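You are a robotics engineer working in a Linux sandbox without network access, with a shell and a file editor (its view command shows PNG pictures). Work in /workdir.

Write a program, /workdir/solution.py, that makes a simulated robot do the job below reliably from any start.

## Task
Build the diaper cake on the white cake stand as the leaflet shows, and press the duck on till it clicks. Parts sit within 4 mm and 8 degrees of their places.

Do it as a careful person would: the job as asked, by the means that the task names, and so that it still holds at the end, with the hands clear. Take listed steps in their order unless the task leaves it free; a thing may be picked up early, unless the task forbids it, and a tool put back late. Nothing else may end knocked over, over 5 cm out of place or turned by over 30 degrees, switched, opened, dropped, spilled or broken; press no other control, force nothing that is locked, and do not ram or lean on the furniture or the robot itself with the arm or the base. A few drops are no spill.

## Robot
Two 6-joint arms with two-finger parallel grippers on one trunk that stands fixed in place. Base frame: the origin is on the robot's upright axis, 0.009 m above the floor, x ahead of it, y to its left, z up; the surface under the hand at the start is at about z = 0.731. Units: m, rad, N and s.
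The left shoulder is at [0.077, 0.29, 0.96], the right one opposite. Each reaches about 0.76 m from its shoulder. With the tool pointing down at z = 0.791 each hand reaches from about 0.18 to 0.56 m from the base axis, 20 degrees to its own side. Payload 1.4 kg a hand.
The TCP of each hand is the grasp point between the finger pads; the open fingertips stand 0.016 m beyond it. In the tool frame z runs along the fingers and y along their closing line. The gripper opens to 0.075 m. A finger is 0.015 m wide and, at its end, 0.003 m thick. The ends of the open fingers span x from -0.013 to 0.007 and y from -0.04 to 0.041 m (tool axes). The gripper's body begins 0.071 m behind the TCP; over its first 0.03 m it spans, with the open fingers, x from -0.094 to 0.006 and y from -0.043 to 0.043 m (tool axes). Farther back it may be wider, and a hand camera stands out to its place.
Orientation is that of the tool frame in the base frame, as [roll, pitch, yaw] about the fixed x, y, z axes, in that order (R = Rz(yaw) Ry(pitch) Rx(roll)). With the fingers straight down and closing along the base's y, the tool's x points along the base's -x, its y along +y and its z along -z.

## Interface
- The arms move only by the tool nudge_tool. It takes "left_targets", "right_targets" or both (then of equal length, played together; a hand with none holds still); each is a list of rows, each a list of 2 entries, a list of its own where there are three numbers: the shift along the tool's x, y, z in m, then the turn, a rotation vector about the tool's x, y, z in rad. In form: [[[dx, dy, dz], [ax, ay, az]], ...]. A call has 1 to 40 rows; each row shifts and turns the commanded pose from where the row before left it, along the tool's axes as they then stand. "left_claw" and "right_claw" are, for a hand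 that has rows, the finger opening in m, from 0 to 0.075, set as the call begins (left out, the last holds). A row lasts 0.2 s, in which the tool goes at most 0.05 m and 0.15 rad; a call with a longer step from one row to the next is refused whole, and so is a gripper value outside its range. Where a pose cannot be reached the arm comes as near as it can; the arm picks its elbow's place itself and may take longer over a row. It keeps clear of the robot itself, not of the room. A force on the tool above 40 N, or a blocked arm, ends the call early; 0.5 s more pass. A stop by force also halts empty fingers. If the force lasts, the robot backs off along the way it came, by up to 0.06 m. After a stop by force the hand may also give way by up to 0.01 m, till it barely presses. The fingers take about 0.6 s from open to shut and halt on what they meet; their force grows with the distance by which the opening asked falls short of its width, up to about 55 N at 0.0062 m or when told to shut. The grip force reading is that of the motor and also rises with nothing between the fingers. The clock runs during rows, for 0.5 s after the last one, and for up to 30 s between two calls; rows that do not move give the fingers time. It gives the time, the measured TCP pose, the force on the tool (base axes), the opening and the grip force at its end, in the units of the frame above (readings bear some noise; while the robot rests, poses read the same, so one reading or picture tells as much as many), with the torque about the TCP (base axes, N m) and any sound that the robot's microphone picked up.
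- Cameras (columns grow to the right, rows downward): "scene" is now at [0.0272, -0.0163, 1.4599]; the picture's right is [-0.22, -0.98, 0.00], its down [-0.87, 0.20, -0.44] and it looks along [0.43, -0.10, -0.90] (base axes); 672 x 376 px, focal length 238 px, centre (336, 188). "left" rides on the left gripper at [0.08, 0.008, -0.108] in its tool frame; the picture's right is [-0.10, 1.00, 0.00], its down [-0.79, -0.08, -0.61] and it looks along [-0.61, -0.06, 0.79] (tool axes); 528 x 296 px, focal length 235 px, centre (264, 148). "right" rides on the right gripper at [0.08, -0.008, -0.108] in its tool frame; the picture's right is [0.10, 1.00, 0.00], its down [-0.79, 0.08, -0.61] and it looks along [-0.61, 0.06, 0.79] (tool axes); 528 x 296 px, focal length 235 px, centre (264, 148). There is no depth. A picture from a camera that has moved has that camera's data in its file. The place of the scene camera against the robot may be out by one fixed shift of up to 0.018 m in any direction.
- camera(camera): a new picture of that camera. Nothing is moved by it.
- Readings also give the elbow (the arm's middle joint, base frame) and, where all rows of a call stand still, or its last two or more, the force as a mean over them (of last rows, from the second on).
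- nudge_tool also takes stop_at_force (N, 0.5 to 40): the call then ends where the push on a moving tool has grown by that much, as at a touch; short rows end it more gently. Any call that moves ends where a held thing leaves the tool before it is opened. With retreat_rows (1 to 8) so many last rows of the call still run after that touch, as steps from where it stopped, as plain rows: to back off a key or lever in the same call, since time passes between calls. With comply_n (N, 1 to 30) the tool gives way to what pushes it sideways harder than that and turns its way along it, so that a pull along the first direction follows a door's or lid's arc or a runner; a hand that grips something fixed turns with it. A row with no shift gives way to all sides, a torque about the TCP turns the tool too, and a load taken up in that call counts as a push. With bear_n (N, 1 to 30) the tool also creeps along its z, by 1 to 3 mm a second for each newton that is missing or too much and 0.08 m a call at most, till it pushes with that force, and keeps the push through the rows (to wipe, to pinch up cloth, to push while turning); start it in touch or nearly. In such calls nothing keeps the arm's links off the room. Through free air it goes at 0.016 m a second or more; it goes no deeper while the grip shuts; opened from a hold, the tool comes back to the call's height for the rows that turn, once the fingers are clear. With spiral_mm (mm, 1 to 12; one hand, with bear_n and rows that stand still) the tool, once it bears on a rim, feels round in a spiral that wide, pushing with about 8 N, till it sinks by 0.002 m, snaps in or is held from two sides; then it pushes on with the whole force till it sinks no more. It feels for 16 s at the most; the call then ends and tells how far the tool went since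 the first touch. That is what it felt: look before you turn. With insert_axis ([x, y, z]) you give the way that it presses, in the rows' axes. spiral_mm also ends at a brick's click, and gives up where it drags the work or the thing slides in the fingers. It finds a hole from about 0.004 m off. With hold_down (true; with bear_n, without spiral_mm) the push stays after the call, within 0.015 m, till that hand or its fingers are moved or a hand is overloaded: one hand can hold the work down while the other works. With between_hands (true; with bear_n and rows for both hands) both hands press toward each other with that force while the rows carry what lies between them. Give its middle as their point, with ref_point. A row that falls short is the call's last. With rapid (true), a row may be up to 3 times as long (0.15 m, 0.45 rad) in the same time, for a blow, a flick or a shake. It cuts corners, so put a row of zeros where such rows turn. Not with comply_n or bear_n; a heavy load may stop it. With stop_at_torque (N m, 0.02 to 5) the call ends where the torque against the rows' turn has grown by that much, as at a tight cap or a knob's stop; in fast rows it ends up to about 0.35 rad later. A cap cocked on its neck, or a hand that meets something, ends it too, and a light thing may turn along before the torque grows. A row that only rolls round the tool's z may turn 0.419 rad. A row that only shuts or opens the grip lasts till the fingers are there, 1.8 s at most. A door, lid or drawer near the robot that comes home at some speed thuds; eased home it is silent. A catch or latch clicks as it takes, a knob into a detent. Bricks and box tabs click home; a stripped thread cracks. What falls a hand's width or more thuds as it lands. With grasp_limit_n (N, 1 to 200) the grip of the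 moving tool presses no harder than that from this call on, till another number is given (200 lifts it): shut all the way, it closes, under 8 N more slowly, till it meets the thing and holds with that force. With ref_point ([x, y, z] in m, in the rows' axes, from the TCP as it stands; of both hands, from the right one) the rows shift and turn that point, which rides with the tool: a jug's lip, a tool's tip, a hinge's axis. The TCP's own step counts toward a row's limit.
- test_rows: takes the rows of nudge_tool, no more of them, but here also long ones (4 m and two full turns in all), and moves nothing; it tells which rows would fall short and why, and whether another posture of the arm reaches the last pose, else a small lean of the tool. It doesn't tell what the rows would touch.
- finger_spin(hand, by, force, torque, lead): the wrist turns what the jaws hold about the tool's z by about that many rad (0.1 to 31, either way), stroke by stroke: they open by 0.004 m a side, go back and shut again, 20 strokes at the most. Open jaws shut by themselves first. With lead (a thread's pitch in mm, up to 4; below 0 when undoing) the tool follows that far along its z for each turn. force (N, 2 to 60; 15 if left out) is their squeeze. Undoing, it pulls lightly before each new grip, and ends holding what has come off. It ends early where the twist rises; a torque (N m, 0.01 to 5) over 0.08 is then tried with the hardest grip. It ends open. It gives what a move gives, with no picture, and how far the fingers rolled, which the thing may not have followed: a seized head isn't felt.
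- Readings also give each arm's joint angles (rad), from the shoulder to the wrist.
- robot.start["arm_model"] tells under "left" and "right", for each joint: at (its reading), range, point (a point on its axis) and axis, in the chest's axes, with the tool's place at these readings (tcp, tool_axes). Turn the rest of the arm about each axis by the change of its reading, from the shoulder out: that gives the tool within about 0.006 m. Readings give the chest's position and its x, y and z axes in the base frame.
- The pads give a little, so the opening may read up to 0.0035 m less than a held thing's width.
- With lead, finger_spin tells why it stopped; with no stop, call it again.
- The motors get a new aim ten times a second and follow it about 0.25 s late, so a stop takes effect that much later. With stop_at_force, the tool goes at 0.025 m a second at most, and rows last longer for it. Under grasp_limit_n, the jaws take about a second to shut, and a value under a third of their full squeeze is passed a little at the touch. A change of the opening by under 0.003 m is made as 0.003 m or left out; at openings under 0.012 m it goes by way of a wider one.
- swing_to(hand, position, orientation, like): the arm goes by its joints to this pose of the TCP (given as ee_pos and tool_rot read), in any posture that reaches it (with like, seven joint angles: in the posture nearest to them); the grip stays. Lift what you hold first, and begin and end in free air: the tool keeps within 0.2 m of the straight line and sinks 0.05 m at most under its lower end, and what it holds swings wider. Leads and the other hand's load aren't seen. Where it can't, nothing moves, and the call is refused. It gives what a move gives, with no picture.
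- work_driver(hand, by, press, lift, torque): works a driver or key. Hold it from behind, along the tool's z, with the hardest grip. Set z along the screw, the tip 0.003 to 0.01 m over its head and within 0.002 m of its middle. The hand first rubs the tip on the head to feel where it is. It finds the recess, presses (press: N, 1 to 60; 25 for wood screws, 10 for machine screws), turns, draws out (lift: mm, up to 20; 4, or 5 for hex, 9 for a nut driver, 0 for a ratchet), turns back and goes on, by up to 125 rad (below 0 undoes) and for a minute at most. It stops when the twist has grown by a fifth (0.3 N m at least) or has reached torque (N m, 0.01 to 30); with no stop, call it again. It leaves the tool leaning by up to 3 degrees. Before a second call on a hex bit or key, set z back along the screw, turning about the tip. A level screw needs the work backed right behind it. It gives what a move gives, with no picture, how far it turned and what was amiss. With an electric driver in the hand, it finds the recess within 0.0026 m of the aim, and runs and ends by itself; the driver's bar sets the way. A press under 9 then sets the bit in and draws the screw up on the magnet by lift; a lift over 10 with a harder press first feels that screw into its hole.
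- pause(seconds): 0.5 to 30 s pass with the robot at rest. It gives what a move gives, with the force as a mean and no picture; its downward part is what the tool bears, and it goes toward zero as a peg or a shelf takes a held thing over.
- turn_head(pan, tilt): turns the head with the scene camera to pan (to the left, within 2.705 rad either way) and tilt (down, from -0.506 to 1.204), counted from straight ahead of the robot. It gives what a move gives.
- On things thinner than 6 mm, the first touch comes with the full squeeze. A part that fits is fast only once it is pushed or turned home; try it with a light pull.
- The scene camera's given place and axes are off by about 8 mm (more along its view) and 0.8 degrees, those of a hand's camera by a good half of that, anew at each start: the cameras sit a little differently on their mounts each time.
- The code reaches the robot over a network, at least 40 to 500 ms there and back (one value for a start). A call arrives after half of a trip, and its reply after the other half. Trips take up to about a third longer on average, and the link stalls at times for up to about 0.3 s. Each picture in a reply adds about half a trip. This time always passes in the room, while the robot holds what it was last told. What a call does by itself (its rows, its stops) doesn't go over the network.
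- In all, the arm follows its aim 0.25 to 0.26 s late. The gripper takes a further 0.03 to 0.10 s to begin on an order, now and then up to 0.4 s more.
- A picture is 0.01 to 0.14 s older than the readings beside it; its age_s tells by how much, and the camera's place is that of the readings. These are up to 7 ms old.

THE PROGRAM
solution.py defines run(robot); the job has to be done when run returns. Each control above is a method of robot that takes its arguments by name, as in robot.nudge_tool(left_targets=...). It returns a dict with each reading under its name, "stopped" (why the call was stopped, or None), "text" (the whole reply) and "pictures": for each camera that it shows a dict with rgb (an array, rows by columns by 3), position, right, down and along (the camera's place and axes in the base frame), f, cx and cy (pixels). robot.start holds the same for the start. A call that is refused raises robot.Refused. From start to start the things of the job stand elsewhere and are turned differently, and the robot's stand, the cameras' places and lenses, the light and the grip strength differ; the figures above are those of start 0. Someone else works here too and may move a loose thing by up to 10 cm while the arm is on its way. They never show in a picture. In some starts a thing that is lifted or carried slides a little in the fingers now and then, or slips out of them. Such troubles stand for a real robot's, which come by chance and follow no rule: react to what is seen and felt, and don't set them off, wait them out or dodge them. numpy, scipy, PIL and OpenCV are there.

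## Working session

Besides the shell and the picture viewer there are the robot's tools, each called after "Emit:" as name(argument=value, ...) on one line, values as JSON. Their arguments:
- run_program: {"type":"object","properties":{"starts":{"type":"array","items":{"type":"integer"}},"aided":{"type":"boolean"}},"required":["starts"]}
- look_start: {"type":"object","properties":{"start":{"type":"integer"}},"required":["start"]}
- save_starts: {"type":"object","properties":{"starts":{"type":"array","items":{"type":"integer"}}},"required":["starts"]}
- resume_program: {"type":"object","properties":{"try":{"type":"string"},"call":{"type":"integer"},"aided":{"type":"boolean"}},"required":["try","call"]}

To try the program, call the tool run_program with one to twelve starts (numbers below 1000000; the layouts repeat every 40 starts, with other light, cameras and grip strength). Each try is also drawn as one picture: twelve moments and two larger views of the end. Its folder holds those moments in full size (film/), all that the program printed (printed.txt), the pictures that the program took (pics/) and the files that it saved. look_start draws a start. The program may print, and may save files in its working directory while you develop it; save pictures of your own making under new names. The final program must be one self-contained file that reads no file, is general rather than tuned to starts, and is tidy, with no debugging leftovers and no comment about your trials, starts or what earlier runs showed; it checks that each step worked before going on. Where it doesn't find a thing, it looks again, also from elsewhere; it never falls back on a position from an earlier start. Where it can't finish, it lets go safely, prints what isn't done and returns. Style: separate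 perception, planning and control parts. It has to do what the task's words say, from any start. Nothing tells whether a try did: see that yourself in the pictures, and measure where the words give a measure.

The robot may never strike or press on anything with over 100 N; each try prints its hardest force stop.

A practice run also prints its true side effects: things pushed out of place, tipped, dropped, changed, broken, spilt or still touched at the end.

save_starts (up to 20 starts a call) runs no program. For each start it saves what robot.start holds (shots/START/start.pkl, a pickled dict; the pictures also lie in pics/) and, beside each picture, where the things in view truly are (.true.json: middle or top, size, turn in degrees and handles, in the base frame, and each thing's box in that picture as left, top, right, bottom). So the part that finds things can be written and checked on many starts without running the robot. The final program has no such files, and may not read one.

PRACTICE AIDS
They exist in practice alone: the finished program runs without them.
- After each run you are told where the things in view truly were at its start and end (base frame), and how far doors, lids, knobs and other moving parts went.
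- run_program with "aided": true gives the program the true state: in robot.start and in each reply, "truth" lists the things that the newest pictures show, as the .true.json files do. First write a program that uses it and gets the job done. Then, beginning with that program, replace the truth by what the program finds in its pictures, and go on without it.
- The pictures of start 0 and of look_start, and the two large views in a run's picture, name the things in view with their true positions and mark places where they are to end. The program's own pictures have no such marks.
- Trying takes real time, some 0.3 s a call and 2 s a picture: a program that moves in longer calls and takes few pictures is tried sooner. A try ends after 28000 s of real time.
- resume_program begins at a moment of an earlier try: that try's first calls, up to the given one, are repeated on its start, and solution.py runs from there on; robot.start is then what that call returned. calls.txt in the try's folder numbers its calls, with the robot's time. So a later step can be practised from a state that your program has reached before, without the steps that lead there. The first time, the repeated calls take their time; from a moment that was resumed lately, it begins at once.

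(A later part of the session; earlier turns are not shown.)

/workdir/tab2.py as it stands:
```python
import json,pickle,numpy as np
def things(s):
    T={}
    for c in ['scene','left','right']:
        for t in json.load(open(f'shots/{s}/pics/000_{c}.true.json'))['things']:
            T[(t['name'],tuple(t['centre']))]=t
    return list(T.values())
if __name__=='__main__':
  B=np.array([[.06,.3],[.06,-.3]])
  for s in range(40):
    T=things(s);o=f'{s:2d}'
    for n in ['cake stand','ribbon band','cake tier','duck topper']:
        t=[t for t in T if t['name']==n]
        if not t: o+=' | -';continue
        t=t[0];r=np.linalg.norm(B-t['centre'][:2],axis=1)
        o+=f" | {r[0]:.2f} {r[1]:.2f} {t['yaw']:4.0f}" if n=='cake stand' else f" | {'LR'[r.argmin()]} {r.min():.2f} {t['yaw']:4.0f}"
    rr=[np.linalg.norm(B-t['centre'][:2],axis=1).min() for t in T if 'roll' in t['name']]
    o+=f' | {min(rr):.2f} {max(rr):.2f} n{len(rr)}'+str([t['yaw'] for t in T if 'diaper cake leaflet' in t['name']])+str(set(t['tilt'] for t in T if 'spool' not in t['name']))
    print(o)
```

```bash
cd /workdir && cat src/p4_control.py src/p5_job.py
```

```text
# ======================================================================================
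# Control: friction makes each joint trail its aim, so the aim leads by what was last needed.
# ======================================================================================

class Arm:
    PLAY = np.array([.004, .012, .011, .008, .007, .006])
    ROW_SHIFT, ROW_TURN, MOST_ROWS = 0.048, 0.145, 32

    def __init__(self, world, side):
        self.world, self.side, self.model = world, side, world.arms[side]
        self.aim, self.wanted = self.model.joints.copy(), self.model.joints.copy()
        self.way = np.ones(6, int)  # the way that each joint was last driven
        self.lead = np.array([0 * self.PLAY, self.PLAY, -self.PLAY])  # by way, then by joint
        self.reply = world.robot.start

    @staticmethod
    def steps(path):
        tools = link_frames(np.asarray(path))[:, 6]
        moves = inverse(tools[:-1]) @ tools[1:]
        return np.stack([moves[:, :3, 3], rotation_vector(moves)], 1)

    def row_counts(self, path):
        return (length(self.steps(path)) / [self.ROW_SHIFT, self.ROW_TURN]).max(1)

    def send(self, aims, claw=None, rest=0, **options):
        """Drives the aim through these joint angles. Tells whether the call ran to its end."""
        path = [self.aim]
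        for aim in aims:
            count = int(1.1 * self.row_counts([path[-1], aim])[0]) + 1
            path += list(np.linspace(path[-1], aim, count + 1)[1:])
        path += [path[-1]] * rest
        if claw is not None:
            options[self.side + '_claw'] = float(np.clip(claw, 0, WIDE_OPEN))
        for first in range(0, len(path) - 1, self.MOST_ROWS):
            stretch = path[first:first + self.MOST_ROWS + 1]
            options[self.side + '_targets'] = self.steps(stretch).round(7).tolist()
            self.reply = self.world.robot.nudge_tool(**options)
            self.world.read(self.reply)
            self.aim = stretch[-1]
            if self.reply['stopped'] or any('out of reach' in key for key in self.reply):
                self.aim = self.wanted = self.model.joints.copy()
                return False
        return True

    def drive(self, path, free=True, **options):
        """Takes the joints through these angles, one row each. In free air it learns the leads."""
        aims, turning_point = [], self.model.joints
        moved = np.zeros(6, bool)
        for joints in path:
            going = abs(joints - turning_point) > .003
            self.way = np.where(going, np.sign(joints - turning_point), self.way).astype(int)
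            turning_point, moved = np.where(going, joints, turning_point), moved | going
            aims.append(np.where(moved, joints + self.lead[self.way, range(6)], self.aim))
        self.wanted = np.array(path[-1])
        done = self.send(np.clip(aims, JOINT_LOW - .005, JOINT_HIGH + .005), **options)
        self.model.slack = self.way.astype(float)
        if done and free:
            self.lead[self.way, range(6)] += .6 * moved * np.clip(self.wanted - self.model.joints, -.02, .02)
        return done

    def follow(self, corners, pace=1.0, **options):
        """Goes along straight lines in joint space, easing in and out."""
        corners = np.vstack([self.model.joints, corners])
        dense = np.vstack([corners[:1]] + [np.linspace(a, b, 9)[1:] for a, b in zip(corners, corners[1:])])
        covered_rows = np.r_[0, np.cumsum(self.row_counts(dense) + 1e-9)]
        count = int(covered_rows[-1] / (.8 * pace)) + 3
        speeds = np.minimum(np.minimum(np.arange(count), np.arange(count)[::-1]) + .7, 2.5)
        marks = np.cumsum(speeds) / speeds.sum() * covered_rows[-1]
        return self.drive(np.transpose([np.interp(marks, covered_rows, column) for column in dense.T]), **options)

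    def check(self, done):
        if not done:
            raise Failed(f"the {self.side} arm was stopped: {self.reply['stopped'] or 'out of reach'}")

    def travel(self, goal, **options):
        """Goes to these joint angles, clear of everything. Tells whether there was a way."""
        path = Space(self.world, self.model, with_other_arm=True, with_load=True).path(goal)
        if path is not None:
            loaded = any(part.holder is self.model for part in self.world.parts)
            self.check(self.follow(path, .7 if loaded else 1, **options))
        return path is not None

    def park(self):
        goal = park_joints(self.side)
        if abs(goal - self.model.joints).max() > .1 and not self.travel(goal):
            raise Failed(f'the {self.side} arm finds no way back')

    def glide(self, tool, step=0.007, **options):
        """Moves the tool along a straight line to this pose."""
        start = self.model.tool
        move = np.r_[tool[:3, 3] - start[:3, 3], rotation_vector(tool @ inverse(start))]
        count = int(max(length(move[:3]), .12 * length(move[3:])) / step) + 1
        tools = np.array([displaced(start, share * move) for share in np.linspace(0, 1, count + 1)[1:]])
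        self.check(self.drive(self.model.solve(tools, self.way_between(start, tool)), **options))

    def way_between(self, start, end):
        change = self.model.solve(end) - self.model.solve(start)
        return np.where(abs(change) > .003, np.sign(change), self.way)

    def miss(self, tool, point=(0, 0, 0)):
        """How far a point that rides with the tool is from where this tool pose would have it."""
        return ((self.model.tool - tool) @ np.r_[point, 1])[:3]

    def settle(self, tool, tolerance, point=(0, 0, 0), upright_weight=0.5, tries=8):
        """Runs up to the pose, each joint the way it turns for going down, till the tool is there."""
        way = self.way_between(tool, shift(z=-.03) @ tool)
        joints = self.model.solve(tool, way)
        for attempt in range(tries):
            near = length(self.miss(tool, point) * [1, 1, upright_weight]) < tolerance * (1 + .1 * attempt)
            if near and (self.way == way)[1:4].all():
                break
            self.check(self.drive([joints - back * way * self.PLAY for back in (1, 1, .6, .25, 0)]))

    def lower(self, tool, depth):
        """Goes straight down from this pose, in stages. Tells whether nothing held the tool up."""
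        lag = 0.0
        for down in np.linspace(0, depth, int(depth / .028) + 2)[1:]:
            self.glide(shift(z=-down - lag) @ tool, .005, free=False)
            behind = self.miss(shift(z=-down) @ tool)[Z]
            if behind > .005:
                return False
            lag += behind
        if behind > .0015:
            self.glide(shift(z=-depth - lag) @ tool, .002, free=False)
        return True

    def grip(self, opening, force=200):
        self.check(self.send([], claw=opening, rest=1, grasp_limit_n=force))


# ======================================================================================
# The job
# ======================================================================================

class Builder:
    def __init__(self, robot):
        self.world = World(robot)
        self.arms = {side: Arm(self.world, side) for side in SIDES}
        self.seats = None

    def other(self, arm):
        return next(other for other in self.arms.values() if other is not arm)

    # ---- Getting to know the scene ----

    def calibrate(self):
        world = self.world
        for side, arm in self.arms.items():
            arm.follow([[arm.model.joints[0], .1, 1.6, 1.3, 0, 0]], claw=0, rest=3)
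            shots = [(world.picture(side), arm.model.gap)]
            arm.send([], claw=WIDE_OPEN, rest=4)
            arm.model.mount = fit_mount(arm.model.mount, shots + [(world.picture(side), arm.model.gap)])
            arm.follow([park_joints(side)])
        world.survey()
        for side, arm in self.arms.items():
            swing, sign = heading(world.of(STAND)[0].middle - arm.model.shoulder[:3, 3]), SIDES[side]
            for joints in ([swing + sign * .25, .1, 1.55, 1.45, 0, 0], [swing + sign * .7, .3, 1.4, 1.45, 0, sign * 1.1]):
                arm.follow([joints], rest=1)
                world.look(side)
            arm.follow([park_joints(side)])

    def view_from(self, arm, target, **wishes):
        """Brings the arm's camera to look at the target. Tells whether that could be done."""
        return any(arm.travel(joints, claw=WIDE_OPEN, rest=1)
                   for joints in itertools.islice(viewpoints(self.world, arm.model, target, **wishes), 4))

    def choose_seats(self):
        """Turns the plan of the cake so that the duck and the rolls are easiest to set."""
        world, stand = self.world, self.world.of(STAND)[0]
        duck = Transfers(world, world.of(DUCK)[0], [part for part in world.parts if part is not stand])
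        plans = [cake_seats(stand, phase) for phase in TURNS]
        costs = np.array([duck.plan(seats[DUCK][0])[0] for seats in plans])
        best = min(np.argsort(costs)[:6], key=lambda i: 3 * costs[i] + sum(ring_order(world, plans[i][kind])[0] for kind in ROLLS))
        self.seats = plans[best]

    # ---- Moving one part ----

    def pick(self, arm, part, grasp):
        world, grip = self.world, GRIPS[part.kind]
        self.other(arm).park()
        if not arm.travel(arm.model.solve(pre_grasp(part.pose @ grasp)), claw=WIDE_OPEN, rest=1):
            raise Failed(f'there is no way to the {part.kind.name}')
        part.loosen(on_table(.001, .02 * (part.pose[Z, Z] < .9)))
        for name in ('scene', arm.side):
            if world.gone(world.look(name, part)):
                raise Failed('something has been moved')
        tool = part.pose @ grasp
        arm.glide(shift(z=.028) @ tool, claw=grip.opening)
        arm.settle(shift(z=.028) @ tool, .2 * (grip.opening - grip.width))
        arm.glide(tool, free=False)
        if arm.miss(tool)[Z] > .007:
            raise Failed(f'the fingers did not get round the {part.kind.name}')
        arm.settle(tool, .0015, upright_weight=1)
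        arm.grip(0, grip.force)
        if not grip.held[0] < arm.model.gap < grip.held[1]:
            raise Failed(f'the {part.kind.name} is not between the fingers')
        local = inverse(arm.model.tool) @ part.pose
        part.put(arm.model.tool @ shift(y=-(local @ grasp)[Y, 3]) @ local, IN_HAND * (2 if part.kind not in ROLLS else 1), arm.model)
        part.built = False
        arm.glide(shift(z=.03) @ arm.model.tool, free=False)

    def place(self, arm, part, seat):
        world, helper = self.world, self.other(arm)
        world.look(arm.side, part)
        spins = turn(Z, TURNS if part.kind in ROLLS else np.zeros(1))
        costs = seat.rate(Space(world, arm.model), spins @ inverse(part.local), -.002)
        if not np.isfinite(costs).any():
            raise Failed(f'the {part.kind.name} cannot be set down as it is held')
        drop, spin = np.unravel_index(costs.argmin(), costs.shape)
        drop, spin = DROPS[drop], spins[spin]

        def tool_at(*offset):
            return shift(*offset) @ seat.pose @ spin @ inverse(part.local)

        if not arm.travel(arm.model.solve(tool_at(*seat.approach)), rest=1):
            raise Failed(f'there is no way to the place of the {part.kind.name}')
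        cameras = [arm.side]
        if seat.stand:
            worker = np.vstack([coarse_balls(arm.model, arm.model.solve(tool_at(*offset))) for offset in (seat.approach, (0, 0, 0))])
            target = seat.pose[:3, 3] + [0, 0, min(seat.hover, .05) + .02]
            cameras.append(helper.side if self.view_from(helper, target, height=40 * DEG, worker=worker) else 'scene')
            world.belief.loosen([seat.stand.slot] + [other.slot for other in world.parts if other.built], on_table(.001))
        for name in cameras:
            world.look(name, part)
        for attempt in range(5):
            arm.glide(tool_at(0, 0, seat.hover), .012, rest=1)
            if seat.stand:
                part.loosen(IN_HAND / 2)
                for name in cameras:
                    world.look(name, part)
            arm.settle(tool_at(0, 0, seat.hover), seat.precision, part.local[:3, 3])
            if self.lower(arm, part, seat, tool_at(0, 0, seat.hover), seat.hover - drop):
                break
        else:
            raise Failed(f'the {part.kind.name} does not go down')
        self.release(arm, part, seat, cameras)

    def lower(self, arm, part, seat, tool, depth):
        return arm.lower(tool, depth)

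    def release(self, arm, part, seat, cameras):
        world, grip = self.world, GRIPS[part.kind]
        space = Space(world, arm.model)
        way_up = arm.model.solve(shift(z=np.array([0, .015, .03])) @ arm.model.tool)
        spare = np.arange(.003, .0121, .001)
        room = [space.clearance(way_up, grip.width + 2 * each).min() for each in spare]
        opening = grip.width + 2 * spare[np.argmax(np.minimum(spare, 2 * np.array(room) + .002))]
        part.put(part.pose, all_ways(.003, .03))
        arm.grip(opening)
        arm.glide(pre_grasp(arm.model.tool), rest=1)
        for name in cameras:
            world.look(name)
        off = inverse(seat.pose) @ part.pose
        if abs(off[Z, 3]) > .0035 or off[Z, Z] < np.cos(5 * DEG):
            raise Failed(f'the {part.kind.name} does not sit right')
        yaw = heading((part.pose @ inverse(seat.pose))[:3, X])
        level = turn(Z, yaw) @ seat.pose
        level[:3, 3] = np.r_[(part.middle - level[:3, Z] * part.kind.height / 2)[:2], seat.pose[Z, 3]]
        part.put(level, on_table(.001, .05 * (part.kind is DUCK)))
        part.built = seat.stand is not None

    def bring(self, parts, seat):
        """Brings one of these parts to the seat."""
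        for _ in range(5):
            options = [Transfers(self.world, part) for part in parts]
            plans = [(option.plan(seat, directly=len(parts) > 1), option.part) for option in options]
            if not np.isfinite([plan[0] for plan, _ in plans]).any():
                plans = [(option.plan(seat), option.part) for option in options]
            (cost, side, grasp, target), part = min(plans, key=lambda entry: entry[0][0])
            if not np.isfinite(cost):
                raise Failed(f'no hand can bring the {seat.kind.name} to its place')
            self.pick(self.arms[side], part, grasp)
            self.place(self.arms[side], part, target)
            if target is seat:
                return part
            parts = [part]

    def build(self):
        world = self.world
        self.calibrate()
        self.find_bows()
        self.choose_seats()
        for kind, seats in self.seats.items():
            for i in ring_order(world, seats)[1] if kind in ROLLS else [0]:
                self.bring([part for part in world.of(kind) if not part.built], seats[i])
        for arm in self.arms.values():
            arm.park()


IN_HAND = np.array([.0008, .0005, .0008, .015, .015, .015])
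```

```bash
cd /workdir && cat dbg.py e5.py build.py tr.sh
```

```text
import pickle, time, traceback
np.set_printoptions(precision=1, suppress=True, linewidth=200)
REC = None
def say(*a):
    with open('trace.txt', 'a') as f: print(len(REC.log), *a, file=f)
class Recorder:
    def __init__(self, robot):
        global REC; REC = self
        self.r = robot; self.start = robot.start; self.Refused = robot.Refused; self.log = []; self.looks = []; self.truth = robot.start.get('truth') or []; self.t0 = time.time()
    def __getattr__(self, name):
        def call(**kw):
            out = getattr(self.r, name)(**kw)
            self.log.append((name, kw, {k: v for k, v in out.items() if k != 'pictures'}))
            if name == 'camera': self.truth = out.get('truth') or []
            else:
                odd = {k: v for k, v in out.items() if v and not k.startswith(('left_', 'right_', 'chest', 'head')) and 'joints allow' not in k and k not in ('time', 'text', 'truth', 'pictures')}
                if odd: say('   !!', odd)
            return out
        return call
    def save(self):
        pickle.dump((self.log, self.looks), open('log.pkl', 'wb'))
def versus(w, p):
    """estimate minus truth, both counted from the stand (mm)"""
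    T = [t for t in REC.truth if t['name'] == p.kind.name]; S = [t for t in REC.truth if t['name'] == 'cake stand']
    if S: REC.stand = S[0]
    if not T or not w.of(STAND) or 'stand' not in vars(REC): return ''
    mine = p.middle - w.of(STAND)[0].pose[:3, 3]
    bow = lambda t: circle({BAND: .003, TIER: .001}.get(p.kind, 0), 0, t['yaw'] * DEG + BOW)
    d = [mine - (np.array(t['centre']) - bow(t) - REC.stand['centre'] + [0, 0, .105]) for t in T]; i = int(np.argmin(length(np.array(d))))
    return f"est-true {d[i] * 1e3} true yaw {T[i]['yaw']} tilt {T[i]['tilt']}"
def state(w, p):
    P = p.pose
    return f"{p.kind.name[:6]} at {(p.middle - w.of(STAND)[0].pose[:3, 3]) * 1e3} yaw {heading(P[:3, 0]) / DEG:.0f} tilt {np.arccos(min(1, P[2, 2])) / DEG:.1f} {versus(w, p)}"
def hook(cls, name, before=None, after=None):
    f = getattr(cls, name)
    def g(self, *a, **k):
        if before: before(self, *a, **k)
        out = f(self, *a, **k)
        if after: after(self, out, *a, **k)
        return out
    setattr(cls, name, g)
FOCUS = [None]
def _fit(w, sup, view, *a, **k):
    REC.looks.append((len(REC.log), view.name, view.pose, np.packbits(view.hidden > 0), [(p.kind.name, p.pose) for p in w.parts], REC.truth))
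    p = FOCUS[0]; n = sum(a for a, b in sup.values())
    say('  look', view.name, f'all {n} {sum(a * b for a, b in sup.values()) / max(n, 1):.2f}', f'part {sup[p][0]} {sup[p][1]:.2f} ' + state(w, p) if p in sup else '')
hook(World, 'look', after=lambda w, v, *a, **k: _fit(w, v.support, v))
hook(World, 'search', after=lambda w, o, v: _fit(w, {}, v))
hook(World, 'gone', after=lambda w, out, v: out and say('  GONE', [(p.kind.name, p.middle.round(2).tolist(), np.round(presence(v, (p.kind, p.pose), w.shapes()), 2).tolist()) for p in out]))
def _pick(b, arm, part, grasp, *a, **k):
    FOCUS[0] = part; t = part.pose @ grasp
    say('PICK', arm.side, part.kind.name, (part.middle * 1e3).round(), f'pitch {np.arccos(-t[2, 2]) / DEG:.0f} q {arm.model.solve(t)} t={time.time() - REC.t0:.0f} cpu={time.process_time():.0f}')
hook(Builder, 'pick', before=_pick)
hook(Builder, 'place', before=lambda b, arm, part, seat, *a, **k: say('PLACE', 'cake' if seat.stand else 'table', seat.local[:3, 3] * 1e3, f'yaw {heading(seat.local[:3, 0]) / DEG:.0f}'))
hook(Arm, 'glide', after=lambda a, o, tool, *x, **k: say('  glide miss', a.miss(tool) * 1e3, f'z {tool[2, 3] * 1e3:.0f} F', a.reply[a.side + '_contact_force']))
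hook(Arm, 'settle', after=lambda a, o, tool, tol, point=(0, 0, 0), *x, **k: say('  settle miss', a.miss(tool, point) * 1e3))
hook(Arm, 'grip', after=lambda a, o, *x, **k: say('  grip', x, a.model.gap, a.reply[a.side + '_grip_force']))

def is_start(robot, *ns):
    return any(np.allclose(robot.start['left_ee_pos'], STARTS[n], atol=.002) for n in ns)
STARTS = {0: [0.307, 0.1274, 0.9614], 1: [0.3026, 0.1376, 0.9666], 2: [0.3509, 0.178, 0.9632], 3: [0.3135, 0.1035, 0.9729], 4: [0.2886, 0.4181, 0.9773], 5: [0.3081, 0.2437, 0.9685], 6: [0.2879, 0.4307, 0.9701], 7: [0.3322, 0.2762, 1.0135], 8: [0.3037, 0.1369, 0.9677], 9: [0.2924, 0.4145, 0.9806], 10: [0.2771, 0.4424, 1.009], 11: [0.285, 0.1733, 0.9989], 12: [0.2827, 0.4364, 0.9729], 13: [0.3094, 0.1296, 1.0093], 14: [0.2848, 0.2748, 1.0123], 15: [0.2708, 0.4468, 0.97], 16: [0.3001, 0.1568, 1.0289], 17: [0.2801, 0.3952, 1.0083], 18: [0.2553, 0.0965, 1.0135], 19: [0.2843, 0.4319, 1.0102], 20: [0.3254, 0.2233, 0.972], 21: [0.3207, 0.0874, 0.9637], 22: [0.3239, 0.2233, 1.004], 23: [0.3266, 0.2247, 1.0005], 24: [0.1979, 0.5214, 0.9652], 25: [0.3225, 0.2254, 1.0025], 26: [0.3553, 0.2547, 0.9686], 27: [0.3538, 0.2511, 0.9629], 28: [0.3291, 0.218, 0.975], 29: [0.2672, 0.0659, 0.9772], 30: [0.2785, 0.4409, 1.0092], 31: [0.3212, 0.2299, 0.9664], 32: [0.3369, 0.252, 0.9645], 33: [0.3465, 0.1894, 0.9623], 34: [0.2968, 0.1505, 0.9689], 35: [0.264, 0.4669, 1.0064], 36: [0.2951, 0.4074, 0.9601], 37: [0.3246, 0.2234, 0.986], 38: [0.3341, 0.2078, 0.973], 39: [0.3052, 0.1323, 0.9696]}
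def true_bows(self):
    self.world.look('scene')
    for k in RINGS:
        p = self.world.of(k)[0]; t = [t for t in REC.truth if t['name'] == k.name][0]
        p.anchor = p.anchor @ turn(Z, t['yaw'] * DEG - heading(p.pose[:3, 0])); p.oriented = True
Builder.find_bows = true_bows
class Done(Exception): pass
def duck_lower(self, arm, part, seat, tool, depth):
    if part.kind is not DUCK: return arm.lower(tool, depth)
    w = self.world; h = self.other(arm).side
    for d in (.008, .014, .02, .028):
        arm.glide(shift(z=-d) @ tool, .003, free=False); w.look(h, part); say('   socket at', (part.pose[:3, 3] - seat.pose[:3, 3]) * 1e3)
    K = np.array([80, 80, 80, 40, 10, 10.]); q0 = arm.model.joints.copy(); aim0 = arm.aim.copy()
    F = arm.model.frames(q0); ax = F[range(6), :3, JOINT_AXES]; lever = np.cross(ax, part.pose[:3, 3] - F[:6, :3, 3])[:, 2]
    for force in (3, 6, 10, 14, 18, 22, 26, 30):
        ok = arm.send(np.linspace(arm.aim, aim0 - force * lever / K, 4)[1:], rest=2)
        r = arm.reply
        say('push', force, ok, 'dq', (arm.model.joints - q0) * 1e3, 'aim', (arm.aim - arm.model.joints) * 1e3, r[arm.side + '_contact_force'], r[arm.side + '_moment'], 'socket', (part.pose[:3, 3] - seat.pose[:3, 3]) * 1e3)
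        w.look(h, part)
        if 'click' in r['text'].lower() or not ok: say(r['text']); break
    arm.send(np.linspace(arm.aim, arm.model.joints, 4)[1:], rest=2)
    return True
Builder.lower = duck_lower
def run(robot):
    robot = Recorder(robot)
    try:
        b = Builder(robot)
        if is_start(robot, 32, 31):
            b.calibrate(); b.choose_seats(); b.bring(b.world.of(DUCK), b.seats[DUCK][0])
        else: b.build()
    except Exception: print(traceback.format_exc()[-200:])
    robot.save()
"""build.py [debug file ...]: concatenates src/p*.py (+ debug parts) into solution.py; always writes core.py"""
import sys,glob
code=''.join(open(f).read() for f in sorted(glob.glob('/workdir/src/p*.py')))
open('/workdir/core.py','w').write(code)
if len(sys.argv)>1:
    open('/workdir/solution.py','w').write(code+''.join('\n\n'+open(f).read() for f in sys.argv[1:] if f!='final'))
#!/bin/bash
# tr.sh RUN START from to
awk -v a=$3 -v b=$4 '$1+0>=a && $1+0<=b' runs/$(printf %03d $1)_start$2*/trace.txt | sed 's/  */ /g; s/\[ /[/g; s/est-true/e/; s/true yaw/ty/; s/\.0 tilt/ t/g; s/ miss//; s/ look//; s/ F \[.*//; s/diaper at//; s/ribbon at//; s/duck t at//; s/cake t at//; s/terry at//' | cut -c1-170
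```

View /workdir/start0/pics/000_scene.png

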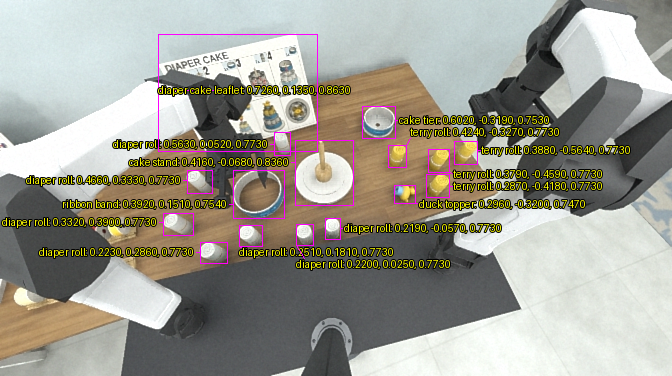

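```bash
cd /workdir && ls runs | tail -12 && ls runs/014_start38* && cat ov.py tools.py mock.py t_plan.py
```

```text
010_start35
011_start14
011_start33
012_start12
012_start33
012_start35
013_start32
013_start33
014_start31
014_start32
014_start33
014_start38
calls.txt
film
film.png
log.pkl
pics
printed.txt
solution.py
trace.txt
"""ov.py RUN START cols k idx...: overlays of logged looks"""
from tools import *
import json,glob
def load(run,s):
    d=glob.glob(f'runs/{int(run):03d}_start{s}*')[0];log,looks=pickle.load(open(d+'/log.pkl','rb'));L={}
    for i,name,pose,hid,shapes,truth in looks: L[i]=(name,pose,hid,shapes,truth)
    files=dict(zip([i+1 for i,l in enumerate(log) if l[0]=='camera'][::-1],sorted(glob.glob(d+'/pics/*.png'),key=lambda f:int(f.split('/')[-1].split('_')[0]))[::-1]))
    def get(i):
        name,pose,hid,shapes,truth=L[i];f=files[i][:-4];j=json.load(open(f+'.json'))
        rgb=cv2.imread(f+'.png')[...,::-1]
        v=View(dict(rgb=rgb,f=j.get('f',j.get('focal_px')),cx=rgb.shape[1]/2,cy=rgb.shape[0]/2,right=[1,0,0],down=[0,1,0],along=[0,0,1],position=[0,0,0]),name)
        v.pose=pose;v.hidden=np.unpackbits(hid)[:v.hidden.size].reshape(v.hidden.shape)
        return v,[(KN[n],p) for n,p in shapes],truth
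    return get,L,log
if __name__=='__main__':
    get,L,log=load(*sys.argv[1:3]);ims=[]
    for i in map(int,sys.argv[5:]):
        v,sh,T=get(i);im=draw(v,sh,float(sys.argv[4]));cv2.putText(im,str(i),(5,20),0,.6,(0,0,255),2);ims.append(im)
    mont.mont(ims,int(sys.argv[3]),'v/a.png')
from core import *
import pickle,time,sys,mont
np.set_printoptions(precision=2,suppress=True,linewidth=200)
def draw(v,shapes,k=2,flip=None):
    im=v.rgb[...,::-1].copy();im[v.hidden>0]*=[1,.8,1]
    im=cv2.resize(im.astype(np.uint8),None,fx=k,fy=k,interpolation=cv2.INTER_CUBIC);E=Edges(v,shapes)
    if len(E.owner):
      t,ok=E.find(np.full(len(E.owner),2.5))
      for u,g,b in zip(E.pixels,ok&(abs(t)<1.3),E.bold): cv2.circle(im,tuple(np.round((u+.5)*k-.5).astype(int)),1,((0,200,0) if b else (255,150,0)) if g else (0,0,255),-1)
    return im if v.name=='scene' else im[::-1,::-1].copy()
def truth_of(log,T=None):
    T={} if T is None else T
    for n,kw,o in log:
        for t in o.get('truth') or []: T[t['name'],tuple(t['centre'])]=t
    return list(T.values())
def compare(w,T):
    A=[];B=[]
    for p in w.parts:
        c=np.array([t['centre'][:2] for t in T if t['name']==p.kind.name]);A.append(p.middle[:2]);B.append(c[length(c-A[-1]).argmin()])
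    A,B=np.array(A)@[1,1j],np.array(B)@[1,1j];k=np.array([p.kind is not DUCK for p in w.parts])&(abs(A-B)<.06)
    a,b=A-A[k].mean(),B-B[k].mean();r=np.vdot(a[k],b[k])/np.vdot(a[k],a[k]);return abs(a*r-b)*1e3,abs(r)
class Replay:
    def __init__(s,f): s.start,s.log=pickle.load(open(f,'rb'))
    def camera(s,camera): return s.cur
def replay_cal(s,run='010'):
    R=Replay(f'runs/{run}_start{s}/log.pkl');w=World(R);T=truth_of(R.log);shots={h:[] for h in SIDES};V=[]
    for n,kw,o in R.log:
        if n=='nudge_tool':
            w.read(o);h='left' if 'left_targets' in kw else 'right';w.arms[h].slack=o['slack'];continue
        R.cur=o;c=kw['camera']
        if c=='scene': w.survey();V.append(w.room.view)
        elif not w.parts:
            shots[c].append((View(o['pictures'][c]),w.arms[c].gap))
            if len(shots[c])==2: w.arms[c].mount=fit_mount(w.arms[c].mount,shots[c])
        else: V.append(w.look(c)[0])
    return w,V,T
KN={k.name:k for k in KINDS}
def closeups(s,run='012'):
    R=Replay(f'runs/{run}_start{s}/log.pkl');out,P=pickle.load(open(f'runs/{run}_start{s}/out.pkl','rb'));V=[]
    for i,pose,hid in out:
        c=R.log[i][1]['camera'];v=View(R.log[i][2]['pictures'][c],c);v.pose=pose;v.hidden=hid;V.append(v)
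    return V,[(KN[n],p) for n,p in P],truth_of(R.log)
def crop(v,c,r,n,im=None,k=1):
    u=(v.project(np.array(c))+.5)*k-.5;r=r*v.focal/v.depth(np.array(c))*k;im=v.rgb[...,::-1] if im is None else im[::-1,::-1]
    return cv2.warpAffine(im.astype(np.float32),np.array([[-2*r/n,0,u[0]+r],[0,-2*r/n,u[1]+r]]),(n,n),flags=cv2.INTER_CUBIC|cv2.WARP_INVERSE_MAP).clip(0,255).astype(np.uint8)
from tools import *
from tab2 import things
class Still:
    def __init__(s,n): s.start=pickle.load(open(f'shots/{n}/start.pkl','rb'))
    def camera(s,camera): return s.start
def mock(n):
    w=World(Still(n));v=w.picture('scene');w.room=Room(v)
    for t in things(n):
        if t['name'] in KN:
            k=KN[t['name']];p=Part(w.belief,k);p.put(shift(*t['centre'][:2])@turn(Z,t['yaw']*DEG)@(DUCK_LYING if k is DUCK else np.eye(4)),on_table(.003));w.parts.append(p)
    w.fit(v,8);w.room.map_clutter(w.shapes())
    for h,a in w.arms.items(): a.joints=park_joints(h)
    return w
from mock import *
f=lambda c:'.' if c>99 else '0123456789abcdefghijklmnopqrstuvwxyz'[min(35,int(c))]
for n in map(int,sys.argv[1:]):
    w=mock(n);st=w.of(STAND)[0];t0=time.time();o=f'{n:2d}'
    for k in (DUCK,BAND,TIER):
        if not w.of(k): o+=' '*25;continue
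        P=w.parts;w.parts=[p for p in P if k is not DUCK or p.kind in (DUCK,STAND)];T=Transfers(w,w.of(k)[0]);w.parts=P
        o+=' | '+f(T.take.min())+' '+''.join(f(T.plan(cake_seats(st,ph)[k][0])[0]) for ph in TURNS[::2])
    print(o,round(time.time()-t0),flush=True)
```

View /workdir/runs/014_start38/film.png

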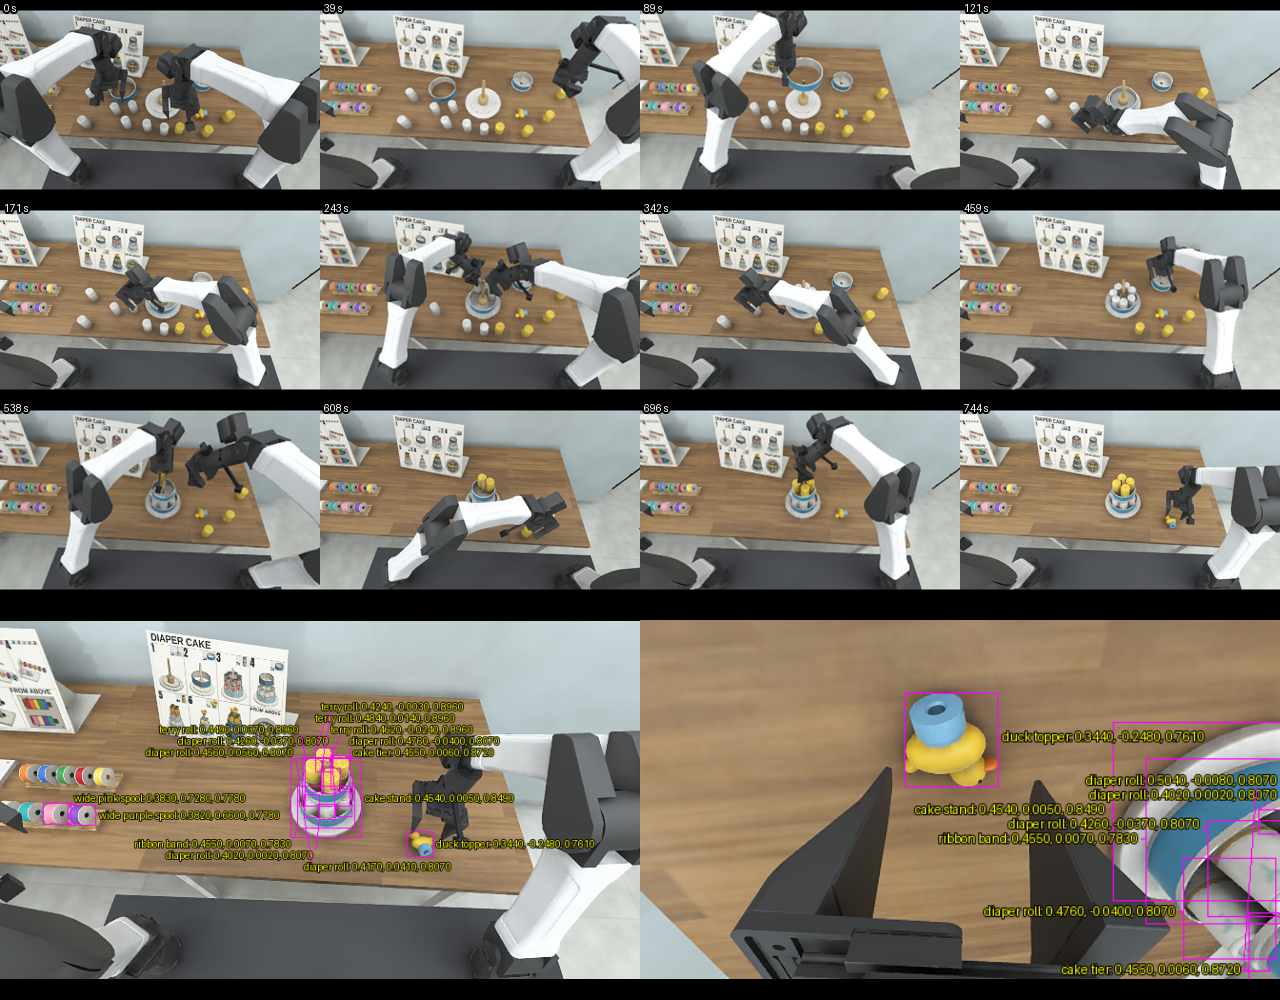

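```bash
cd /workdir && grep -n "PICK" runs/014_start38/trace.txt | cut -c1-160; tail -5 runs/014_start38/trace.txt | cut -c1-200; cat runs/014_start38/printed.txt | tail
```

```text
7:22 PICK left ribbon band [520. 246.  23.] pitch 15 q [-0.   0.7  1.7  0.5 -0.1 -0.7] t=96 cpu=30
30:47 PICK right diaper roll [305. 186.  42.] pitch 57 q [ 1.1  0.7  1.9 -0.5  0.   0.1] t=152 cpu=35
53:75 PICK right diaper roll [393. 164.  42.] pitch 45 q [ 0.9  0.8  1.5  0.  -0.1 -0.1] t=192 cpu=37
77:101 PICK left diaper roll [458. 404.  42.] pitch 45 q [ 0.2  0.3  2.3 -0.3 -0.2 -0.2] t=235 cpu=40
100:126 PICK left diaper roll [277.  -5.  42.] pitch 45 q [-0.9  0.2  2.5 -0.4  0.2  0.2] t=276 cpu=42
123:150 PICK right diaper roll [292.  79.  42.] pitch 45 q [ 1.   0.4  2.2 -0.3  0.1  0.1] t=310 cpu=44
146:174 PICK right diaper roll [375. 254.  42.] pitch 45 q [ 1.   1.1  1.   0.3 -0.1  0. ] t=351 cpu=46
169:201 PICK left diaper roll [295. 394.  42.] pitch 57 q [-0.1  0.   2.7  0.2 -0.9 -1.2] t=391 cpu=48
211:244 PICK right cake tier [ 599. -227.   22.] pitch 30 q [ 0.2  0.9  1.4  0.3 -0.  -0. ] t=471 cpu=51
236:273 PICK left terry roll [282. -79.  42.] pitch 30 q [-1.   0.5  1.9  0.2  0.   0. ] t=519 cpu=56
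259:301 PICK right terry roll [ 500. -430.   42.] pitch 30 q [-0.3  0.6  1.8  0.2 -0.   0. ] t=560 cpu=58
282:331 PICK left terry roll [ 275. -212.   42.] pitch 30 q [-1.2  0.9  1.2  0.5 -0.  -0. ] t=601 cpu=59
306:360 PICK right terry roll [ 356. -327.   42.] pitch 45 q [-0.3  0.   2.6 -0.  -0.6 -0.7] t=641 cpu=60
329:385 PICK right duck topper [ 385. -200.   17.] pitch 8 q [ 0.4  0.7  1.8  0.7  0.1 -1.1] t=687 cpu=66
421 push 30 True dq [ -1.1  30.1  -5.8   8.1 -10.2   1.3] aim [  -2.5  101.    61.  -120.9   83.6  -19.2] [1.4, -0.1, 29.8] [-0.15, -0.21, 0.01] socket [-5.   1.3 -8.2]
422   look left all 0 0.00 part 0 0.00 duck t at [-113.  -254.6    7.7] yaw 90 tilt 107.7 est-true [-2.  -2.6 -9.3] true yaw 96.0 tilt 105
424   grip (np.float64(0.07200000000000001),) 0.072 0.1
425   glide miss [ 3.  -3.   6.8] z 79 F [0.3, 0.2, -1.4]
426   look right all 352 0.94 part 131 1.00 duck t at [-108.3 -255.6   17.4] yaw 96 tilt 106.9 est-true [ 1.7 -2.6  0.4] true yaw 96.0 tilt 107
  ~~~~~~~~~~~~^^^^^^^^^^^^^^^^^^^^^^^^^^
  File "solution.py", line 1519, in release
    raise Failed(f'the {part.kind.name} does not sit right')
<run_path>.Failed: the duck topper does not sit right
```

```bash
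cd /workdir && ./tr.sh 14 38 47 244 | grep -v "scene\|grip (0" | cut -c1-130 | awk '/PICK/{p=0;print} /PLACE/{p=1} p' | grep -v "PLACE" | head -130
```

```text
47 PICK right diaper roll [305. 186. 42.] pitch 57 q [1.1 0.7 1.9 -0.5 0. 0.1] t=152 cpu=35
58 right all 340 0.77 part 164 0.85  [-146. 175.6 59.6] yaw 33 tilt 1.2 e [-1. 0.6 -0.4] ty 6 t 1
61 right all 401 0.68 part 149 0.81  [67.8 -25.4 110.7] yaw 59 tilt 1.2 e [0.8 1.6 -1.3] ty 32 t 2
62 left all 500 0.97 part 54 0.85  [67.5 -25.3 111.1] yaw 59 tilt 1.2 e [0.5 1.7 -0.9] ty 32 t 2
63 glide [-0.3 -0.5 -6.5] z 144
64 right all 394 0.80 part 135 0.83  [47.2 -15.5 108.8] yaw 60 tilt 1.0 e [0.2 1.5 -2.2] ty 32 t 1
65 left all 453 0.98 part 44 0.91  [47.2 -16. 108.9] yaw 60 tilt 1.2 e [0.2 1. -2.1] ty 32 t 1
69 settle [1.2 -0.3 1.1]
70 glide [0.7 0.3 2.3] z 118
71 glide [1.3 0.1 1.7] z 90
72 grip (np.float64(0.066),) 0.0664 0.0
73 glide [-1.4 -0.2 -4.1] z 142
74 right all 418 0.75 part 116 0.96  [50.2 -14.5 62.1] yaw 60 tilt 0.9 e [0.2 0.5 -0.9] ty 33 t 0
75 left all 573 0.98 part 57 0.88  [50.2 -14.2 61.9] yaw 60 tilt 0.8 e [0.2 0.8 -1.1] ty 33 t 0
75 PICK right diaper roll [393. 164. 42.] pitch 45 q [0.9 0.8 1.5 0. -0.1 -0.1] t=192 cpu=37
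87 right all 378 0.82 part 146 0.84  [-56.5 157.5 67.4] yaw 24 tilt 0.1 e [-0.5 0.5 -1.6] ty 72 t 0
90 right all 574 0.80 part 126 0.76  [22.6 -70. 116.9] yaw 20 tilt 1.0 e [1.6 -0. -1.1] ty 69 t 1
91 left all 623 0.95 part 52 1.00  [22.5 -70.3 116.9] yaw 20 tilt 1.1 e [1.5 -0.3 -1.1] ty 69 t 1
92 glide [0.3 0.2 1.2] z 147
93 right all 556 0.78 part 104 0.72  [18.5 -46.2 116.5] yaw 20 tilt 0.3 e [1.5 -0.2 -1.5] ty 69 t 0
94 left all 586 0.95 part 33 1.00  [18.4 -46.4 116.6] yaw 20 tilt 0.3 e [1.4 -0.4 -1.4] ty 69 t 0
94 settle [0. 0.6 1.5]
95 glide [0.7 -0.1 -0.1] z 121
96 glide [1.8 -0.1 1.8] z 95
97 glide [2.8 0.6 4. ] z 93
98 grip (np.float64(0.066),) 0.0661 0.2
99 glide [1.6 1. 0.3] z 150
100 right all 527 0.75 part 57 0.93  [21.7 -46.8 63.1] yaw 20 tilt 0.3 e [-0.3 -1.8 0.1] ty 70 t 0
101 left all 604 0.94 part 30 0.87  [22.1 -45.3 62. ] yaw 20 tilt 0.1 e [0.1 -0.3 -1. ] ty 70 t 0
101 PICK left diaper roll [458. 404. 42.] pitch 45 q [0.2 0.3 2.3 -0.3 -0.2 -0.2] t=235 cpu=40
110 left all 157 0.78 part 157 0.78  [11.4 397.2 71.8] yaw 43 tilt 1.0 e [-4.6 0.2 -1.2] ty 53 t 1
114 left all 783 0.89 part 125 0.94  [59.5 42.5 115.5] yaw -90 tilt 0.8 e [0.5 1.5 -2.5] ty -79 t 2
115 right all 391 0.80 part 72 0.82  [59.3 41.8 115.4] yaw -90 tilt 0.8 e [0.3 0.8 -2.6] ty -79 t 2
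116 glide [-0.1 0.2 -3.1] z 147
117 left all 802 0.92 part 118 0.96  [40.4 28.3 111.1] yaw -90 tilt 0.8 e [0.4 -0.7 -1.9] ty -80 t 2
118 right all 371 0.80 part 41 0.66  [40.3 28.4 111.2] yaw -90 tilt 0.9 e [0.3 -0.6 -1.8] ty -80 t 2
120 settle [-0.8 -0.1 0.5]
121 glide [-0.9 -0.8 1. ] z 121
122 glide [-0.5 -0.3 1. ] z 94
123 grip (np.float64(0.066),) 0.0661 0.0
124 glide [0.3 -0.7 0.3] z 145
125 left all 888 0.92 part 61 0.98  [40.7 29. 62.5] yaw -90 tilt 0.2 e [-0.3 1. -0.5] ty -80 t 0
126 right all 348 0.79 part 20 0.60  [40.3 27.9 61.7] yaw -90 tilt 0.6 e [-0.7 -0.1 -1.3] ty -80 t 0
126 PICK left diaper roll [277. -5. 42.] pitch 45 q [-0.9 0.2 2.5 -0.4 0.2 0.2] t=276 cpu=42
135 left all 700 0.84 part 151 0.89  [-169.7 -12.8 71.8] yaw -2 tilt 0.8 e [0.3 -2.8 -1.2] ty 174 t 0
138 left all 521 0.92 part 118 0.80  [6.1 71.1 122.6] yaw 10 tilt 0.1 e [0.1 0.1 -1.4] ty -174 t 0
139 right all 426 0.86 part 53 1.00  [6.2 70.8 122.8] yaw 10 tilt 0.4 e [0.2 -0.2 -1.2] ty -174 t 0
140 glide [-2.5 1.1 -3.7] z 147
141 left all 574 0.91 part 118 0.79  [1. 51.1 111.3] yaw 10 tilt 0.7 e [-0. -0.9 -1.7] ty -174 t 1
142 right all 394 0.85 part 33 1.00  [1. 51.1 111.3] yaw 10 tilt 0.9 e [-0. -0.9 -1.7] ty -174 t 1
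144 settle [-0.2 -1. 0.2]
145 glide [-1.2 -0.3 -0.8] z 121
146 glide [-0.7 0.2 -0.2] z 96
147 grip (np.float64(0.066),) 0.0664 0.0
148 glide [0.3 0.2 -0.5] z 148
149 left all 540 0.94 part 37 1.00  [1.3 50.3 62.2] yaw 10 tilt 0.5 e [-0.7 0.3 -0.8] ty -174 t 0
150 right all 389 0.86 part 35 0.97  [1.5 50.1 62.2] yaw 10 tilt 0.8 e [-0.5 0.1 -0.8] ty -174 t 0
150 PICK right diaper roll [292. 79. 42.] pitch 45 q [1. 0.4 2.2 -0.3 0.1 0.1] t=310 cpu=44
160 right all 545 0.82 part 160 0.85  [-155.8 70.1 66.2] yaw 16 tilt 0.6 e [-0.8 -0.9 -0.8] ty -18 t 1
163 right all 453 0.90 part 116 0.70  [-52.6 49.2 125.1] yaw -30 tilt 0.4 e [0.4 0.2 -0.9] ty -63 t 0
164 left all 502 0.93 part 80 0.89  [-53. 49.1 125.4] yaw -30 tilt 0.4 e [0. 0.1 -0.6] ty -63 t 0
165 glide [-0.8 -0. -0.8] z 147
166 right all 419 0.88 part 105 0.68  [-37.8 34.2 114.3] yaw -30 tilt 0.5 e [0.2 0.2 -1.7] ty -63 t 1
167 left all 522 0.93 part 71 0.90  [-37.9 34.1 114.4] yaw -30 tilt 0.6 e [0.1 0.1 -1.6] ty -63 t 1
168 settle [0.8 0.5 0.7]
169 glide [0. -0.8 -0.1] z 121
170 glide [0.5 -0.5 0. ] z 95
171 grip (np.float64(0.066),) 0.0658 0.1
172 glide [-1.5 -0.8 -5.3] z 149
173 right all 487 0.87 part 59 1.00  [-37. 33.9 62.8] yaw -30 tilt 0.2 e [-1. -0.1 -0.2] ty -64 t 0
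174 left all 450 0.89 part 38 0.61  [-36.6 33.9 62.5] yaw -30 tilt 0.3 e [-0.6 -0.1 -0.5] ty -64 t 0
174 PICK right diaper roll [375. 254. 42.] pitch 45 q [1. 1.1 1. 0.3 -0.1 0. ] t=351 cpu=46
186 right all 302 0.84 part 160 0.88  [-72.9 247.4 64.4] yaw 36 tilt 0.2 e [-1.9 0.4 -0.6] ty 117 t 1
189 right all 455 0.83 part 120 0.78  [-71.1 -11.8 120.4] yaw 20 tilt 0.4 e [-0.1 0.2 -1.6] ty 102 t 1
190 left all 552 0.93 part 81 0.91  [-71.1 -11.9 120.6] yaw 20 tilt 0.4 e [-0.1 0.1 -1.4] ty 102 t 1
191 glide [0.8 -1.1 -0.5] z 146
192 right all 479 0.84 part 119 0.77  [-48.7 -9. 114.6] yaw 20 tilt 0.6 e [0.3 -0. -1.4] ty 101 t 1
193 left all 499 0.93 part 54 0.96  [-48.8 -9.2 114.7] yaw 20 tilt 0.6 e [0.2 -0.2 -1.3] ty 101 t 1
195 settle [0.5 -0.6 0.2]
196 glide [-0.1 -1.6 1.1] z 120
197 glide [-0.4 -0.5 1.1] z 93
198 grip (np.float64(0.066),) 0.0664 0.0
199 glide [-2.4 -0.3 -3.1] z 146
200 right all 498 0.88 part 74 0.99  [-50.7 -9.1 62.6] yaw 20 tilt 0.4 e [-0.7 -1.1 -0.4] ty 101 t 0
201 left all 554 0.94 part 39 0.92  [-49.9 -8.3 62. ] yaw 20 tilt 0.9 e [0.1 -0.3 -1. ] ty 101 t 0
201 PICK left diaper roll [295. 394. 42.] pitch 57 q [-0.1 0. 2.7 0.2 -0.9 -1.2] t=391 cpu=48
210 left all 122 0.84 part 122 0.84  [-151.9 389.1 72.2] yaw 55 tilt 1.2 e [-3.9 1.1 -0.8] ty 159 t 1
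213 left all 425 0.80 part 115 0.67  [-39. -62.6 121. ] yaw -40 tilt 0.3 e [2. -1.6 -2. ] ty 64 t 1
214 right all 395 0.90 part 71 1.00  [-40.3 -62.1 121.4] yaw -40 tilt 0.3 e [0.7 -1.1 -1.6] ty 64 t 1
215 glide [-0.1 -0.2 -1.5] z 157
216 left all 476 0.80 part 112 0.67  [-25.1 -43.2 113.4] yaw -40 tilt 0.4 e [0.9 -1.2 -1.6] ty 64 t 1
217 right all 394 0.90 part 62 0.95  [-25.3 -43.1 113.6] yaw -40 tilt 0.4 e [0.7 -1.1 -1.4] ty 64 t 1
218 settle [-0. -0.8 -1. ]
219 glide [0.4 1.9 -1. ] z 131
220 glide [3.9 -2.4 9.2] z 106
221 glide [-1.2 1. -3.4] z 157
222 left all 476 0.80 part 112 0.69  [-26.3 -42.3 111.8] yaw -40 tilt 0.3 e [1.7 -1.3 -1.2] ty 65 t 1
223 right all 391 0.90 part 58 0.97  [-26.4 -42.3 111.9] yaw -40 tilt 0.1 e [1.6 -1.3 -1.1] ty 65 t 1
225 settle [-0.2 0.2 -0.4]
226 glide [-0.3 1.2 -0.4] z 131
227 glide [2.6 -1.8 9. ] z 105
228 glide [0.4 2.1 -1.4] z 157
229 left all 480 0.80 part 113 0.67  [-24.4 -41.6 113.8] yaw -40 tilt 0.4 e [2.6 -1.6 -1.2] ty 64 t 0
230 right all 404 0.88 part 69 0.91  [-24.3 -41.7 113.8] yaw -40 tilt 0.5 e [2.7 -1.7 -1.2] ty 64 t 0
231 settle [0.7 0.3 -0.4]
232 glide [-0. 1.2 -0.9] z 131
233 glide [3.1 -1.6 10.8] z 106
234 glide [0.2 1.6 -1.2] z 157
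235 left all 476 0.80 part 114 0.69  [-25. -41.7 113.7] yaw -40 tilt 0.2 e [3. -1.7 -1.3] ty 64 t 0
236 right all 400 0.75 part 64 0.91  [-25. -41.8 113.8] yaw -40 tilt 0.0 e [3. -1.8 -1.2] ty 64 t 0
237 settle [0.8 0.1 0.8]
238 glide [-0.6 2.2 -1.3] z 131
239 glide [0.6 -1.2 3.6] z 106
240 glide [-0.6 -2.1 2.9] z 101
241 grip (np.float64(0.048),) 0.0482 0.2
242 glide [1. -0.6 1.8] z 155
243 left all 425 0.80 part 22 0.95  [-24.5 -43.4 62.1] yaw -40 tilt 0.3 e [3.5 -1.4 -0.9] ty 65 t 0
244 right all 372 0.66 part 39 0.82  [-24.6 -43.3 62.2] yaw -40 tilt 0.5 e [3.4 -1.3 -0.8] ty 65 t 0
244 PICK right cake tier [599. -227. 22.] pitch 30 q [0.2 0.9 1.4 0.3 -0. -0. ] t=471 cpu=51
```

```bash
cd /workdir && python -c "
from tab2 import things
print([int(t['yaw']) for n in range(40) for t in things(n) if t['name']=='cake stand'])
print([int(t['yaw']) for n in range(40) for t in things(n) if t['name']=='ribbon band'])
print([int(t['yaw']) for n in range(40) for t in things(n) if t['name']=='cake tier'])
print([int(t['yaw']) for n in range(40) for t in things(n) if t['name']=='duck topper'])
"
```

```text
[-81, -72, -98, -77, 97, -84, -96, -177, -94, -12, -18, 92, -103, -100, -77, -171, -58, -78, -88, -84, -102, -74, 168, 174, -83, 80, -171, -83, 116, -105, -87, 95, -96, -94, 86, -93, -102, -11, -89, -109]
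[-72, -90, -37, 94, 134, 5, -98, -97, -8, -88, -103, -90, -119, 142, -72, -84, -153, -72, -110, -96, -103, 9, 22, -91, -95, -79, -79, -169, -72, -99, -97, -90, -98, -73, 78, -93, 76, -102, -177, -77]
[-108, -20, -120, -88, 2, 159, 175, 145, -141, -9, -112, -32, -82, -162, -46, -166, 63, 39, 105, -179, 180, 59, 104, -88, 177, -86, 4, 142, -19, -135, -17, -78, 5, 0, 154, -176, 96, 73, 119, 170]
[-27, 59, 90, 60, -172, -62, 17, -148, 54, -148, 84, 54, 16, -123, 93, 116, 0, -90, 170, 124, 91, 155, 158, 15, 52, 45, 93, -138, -70, 100, -130, 0, 150, 62, -149, 82, -31, -180, -5]
```

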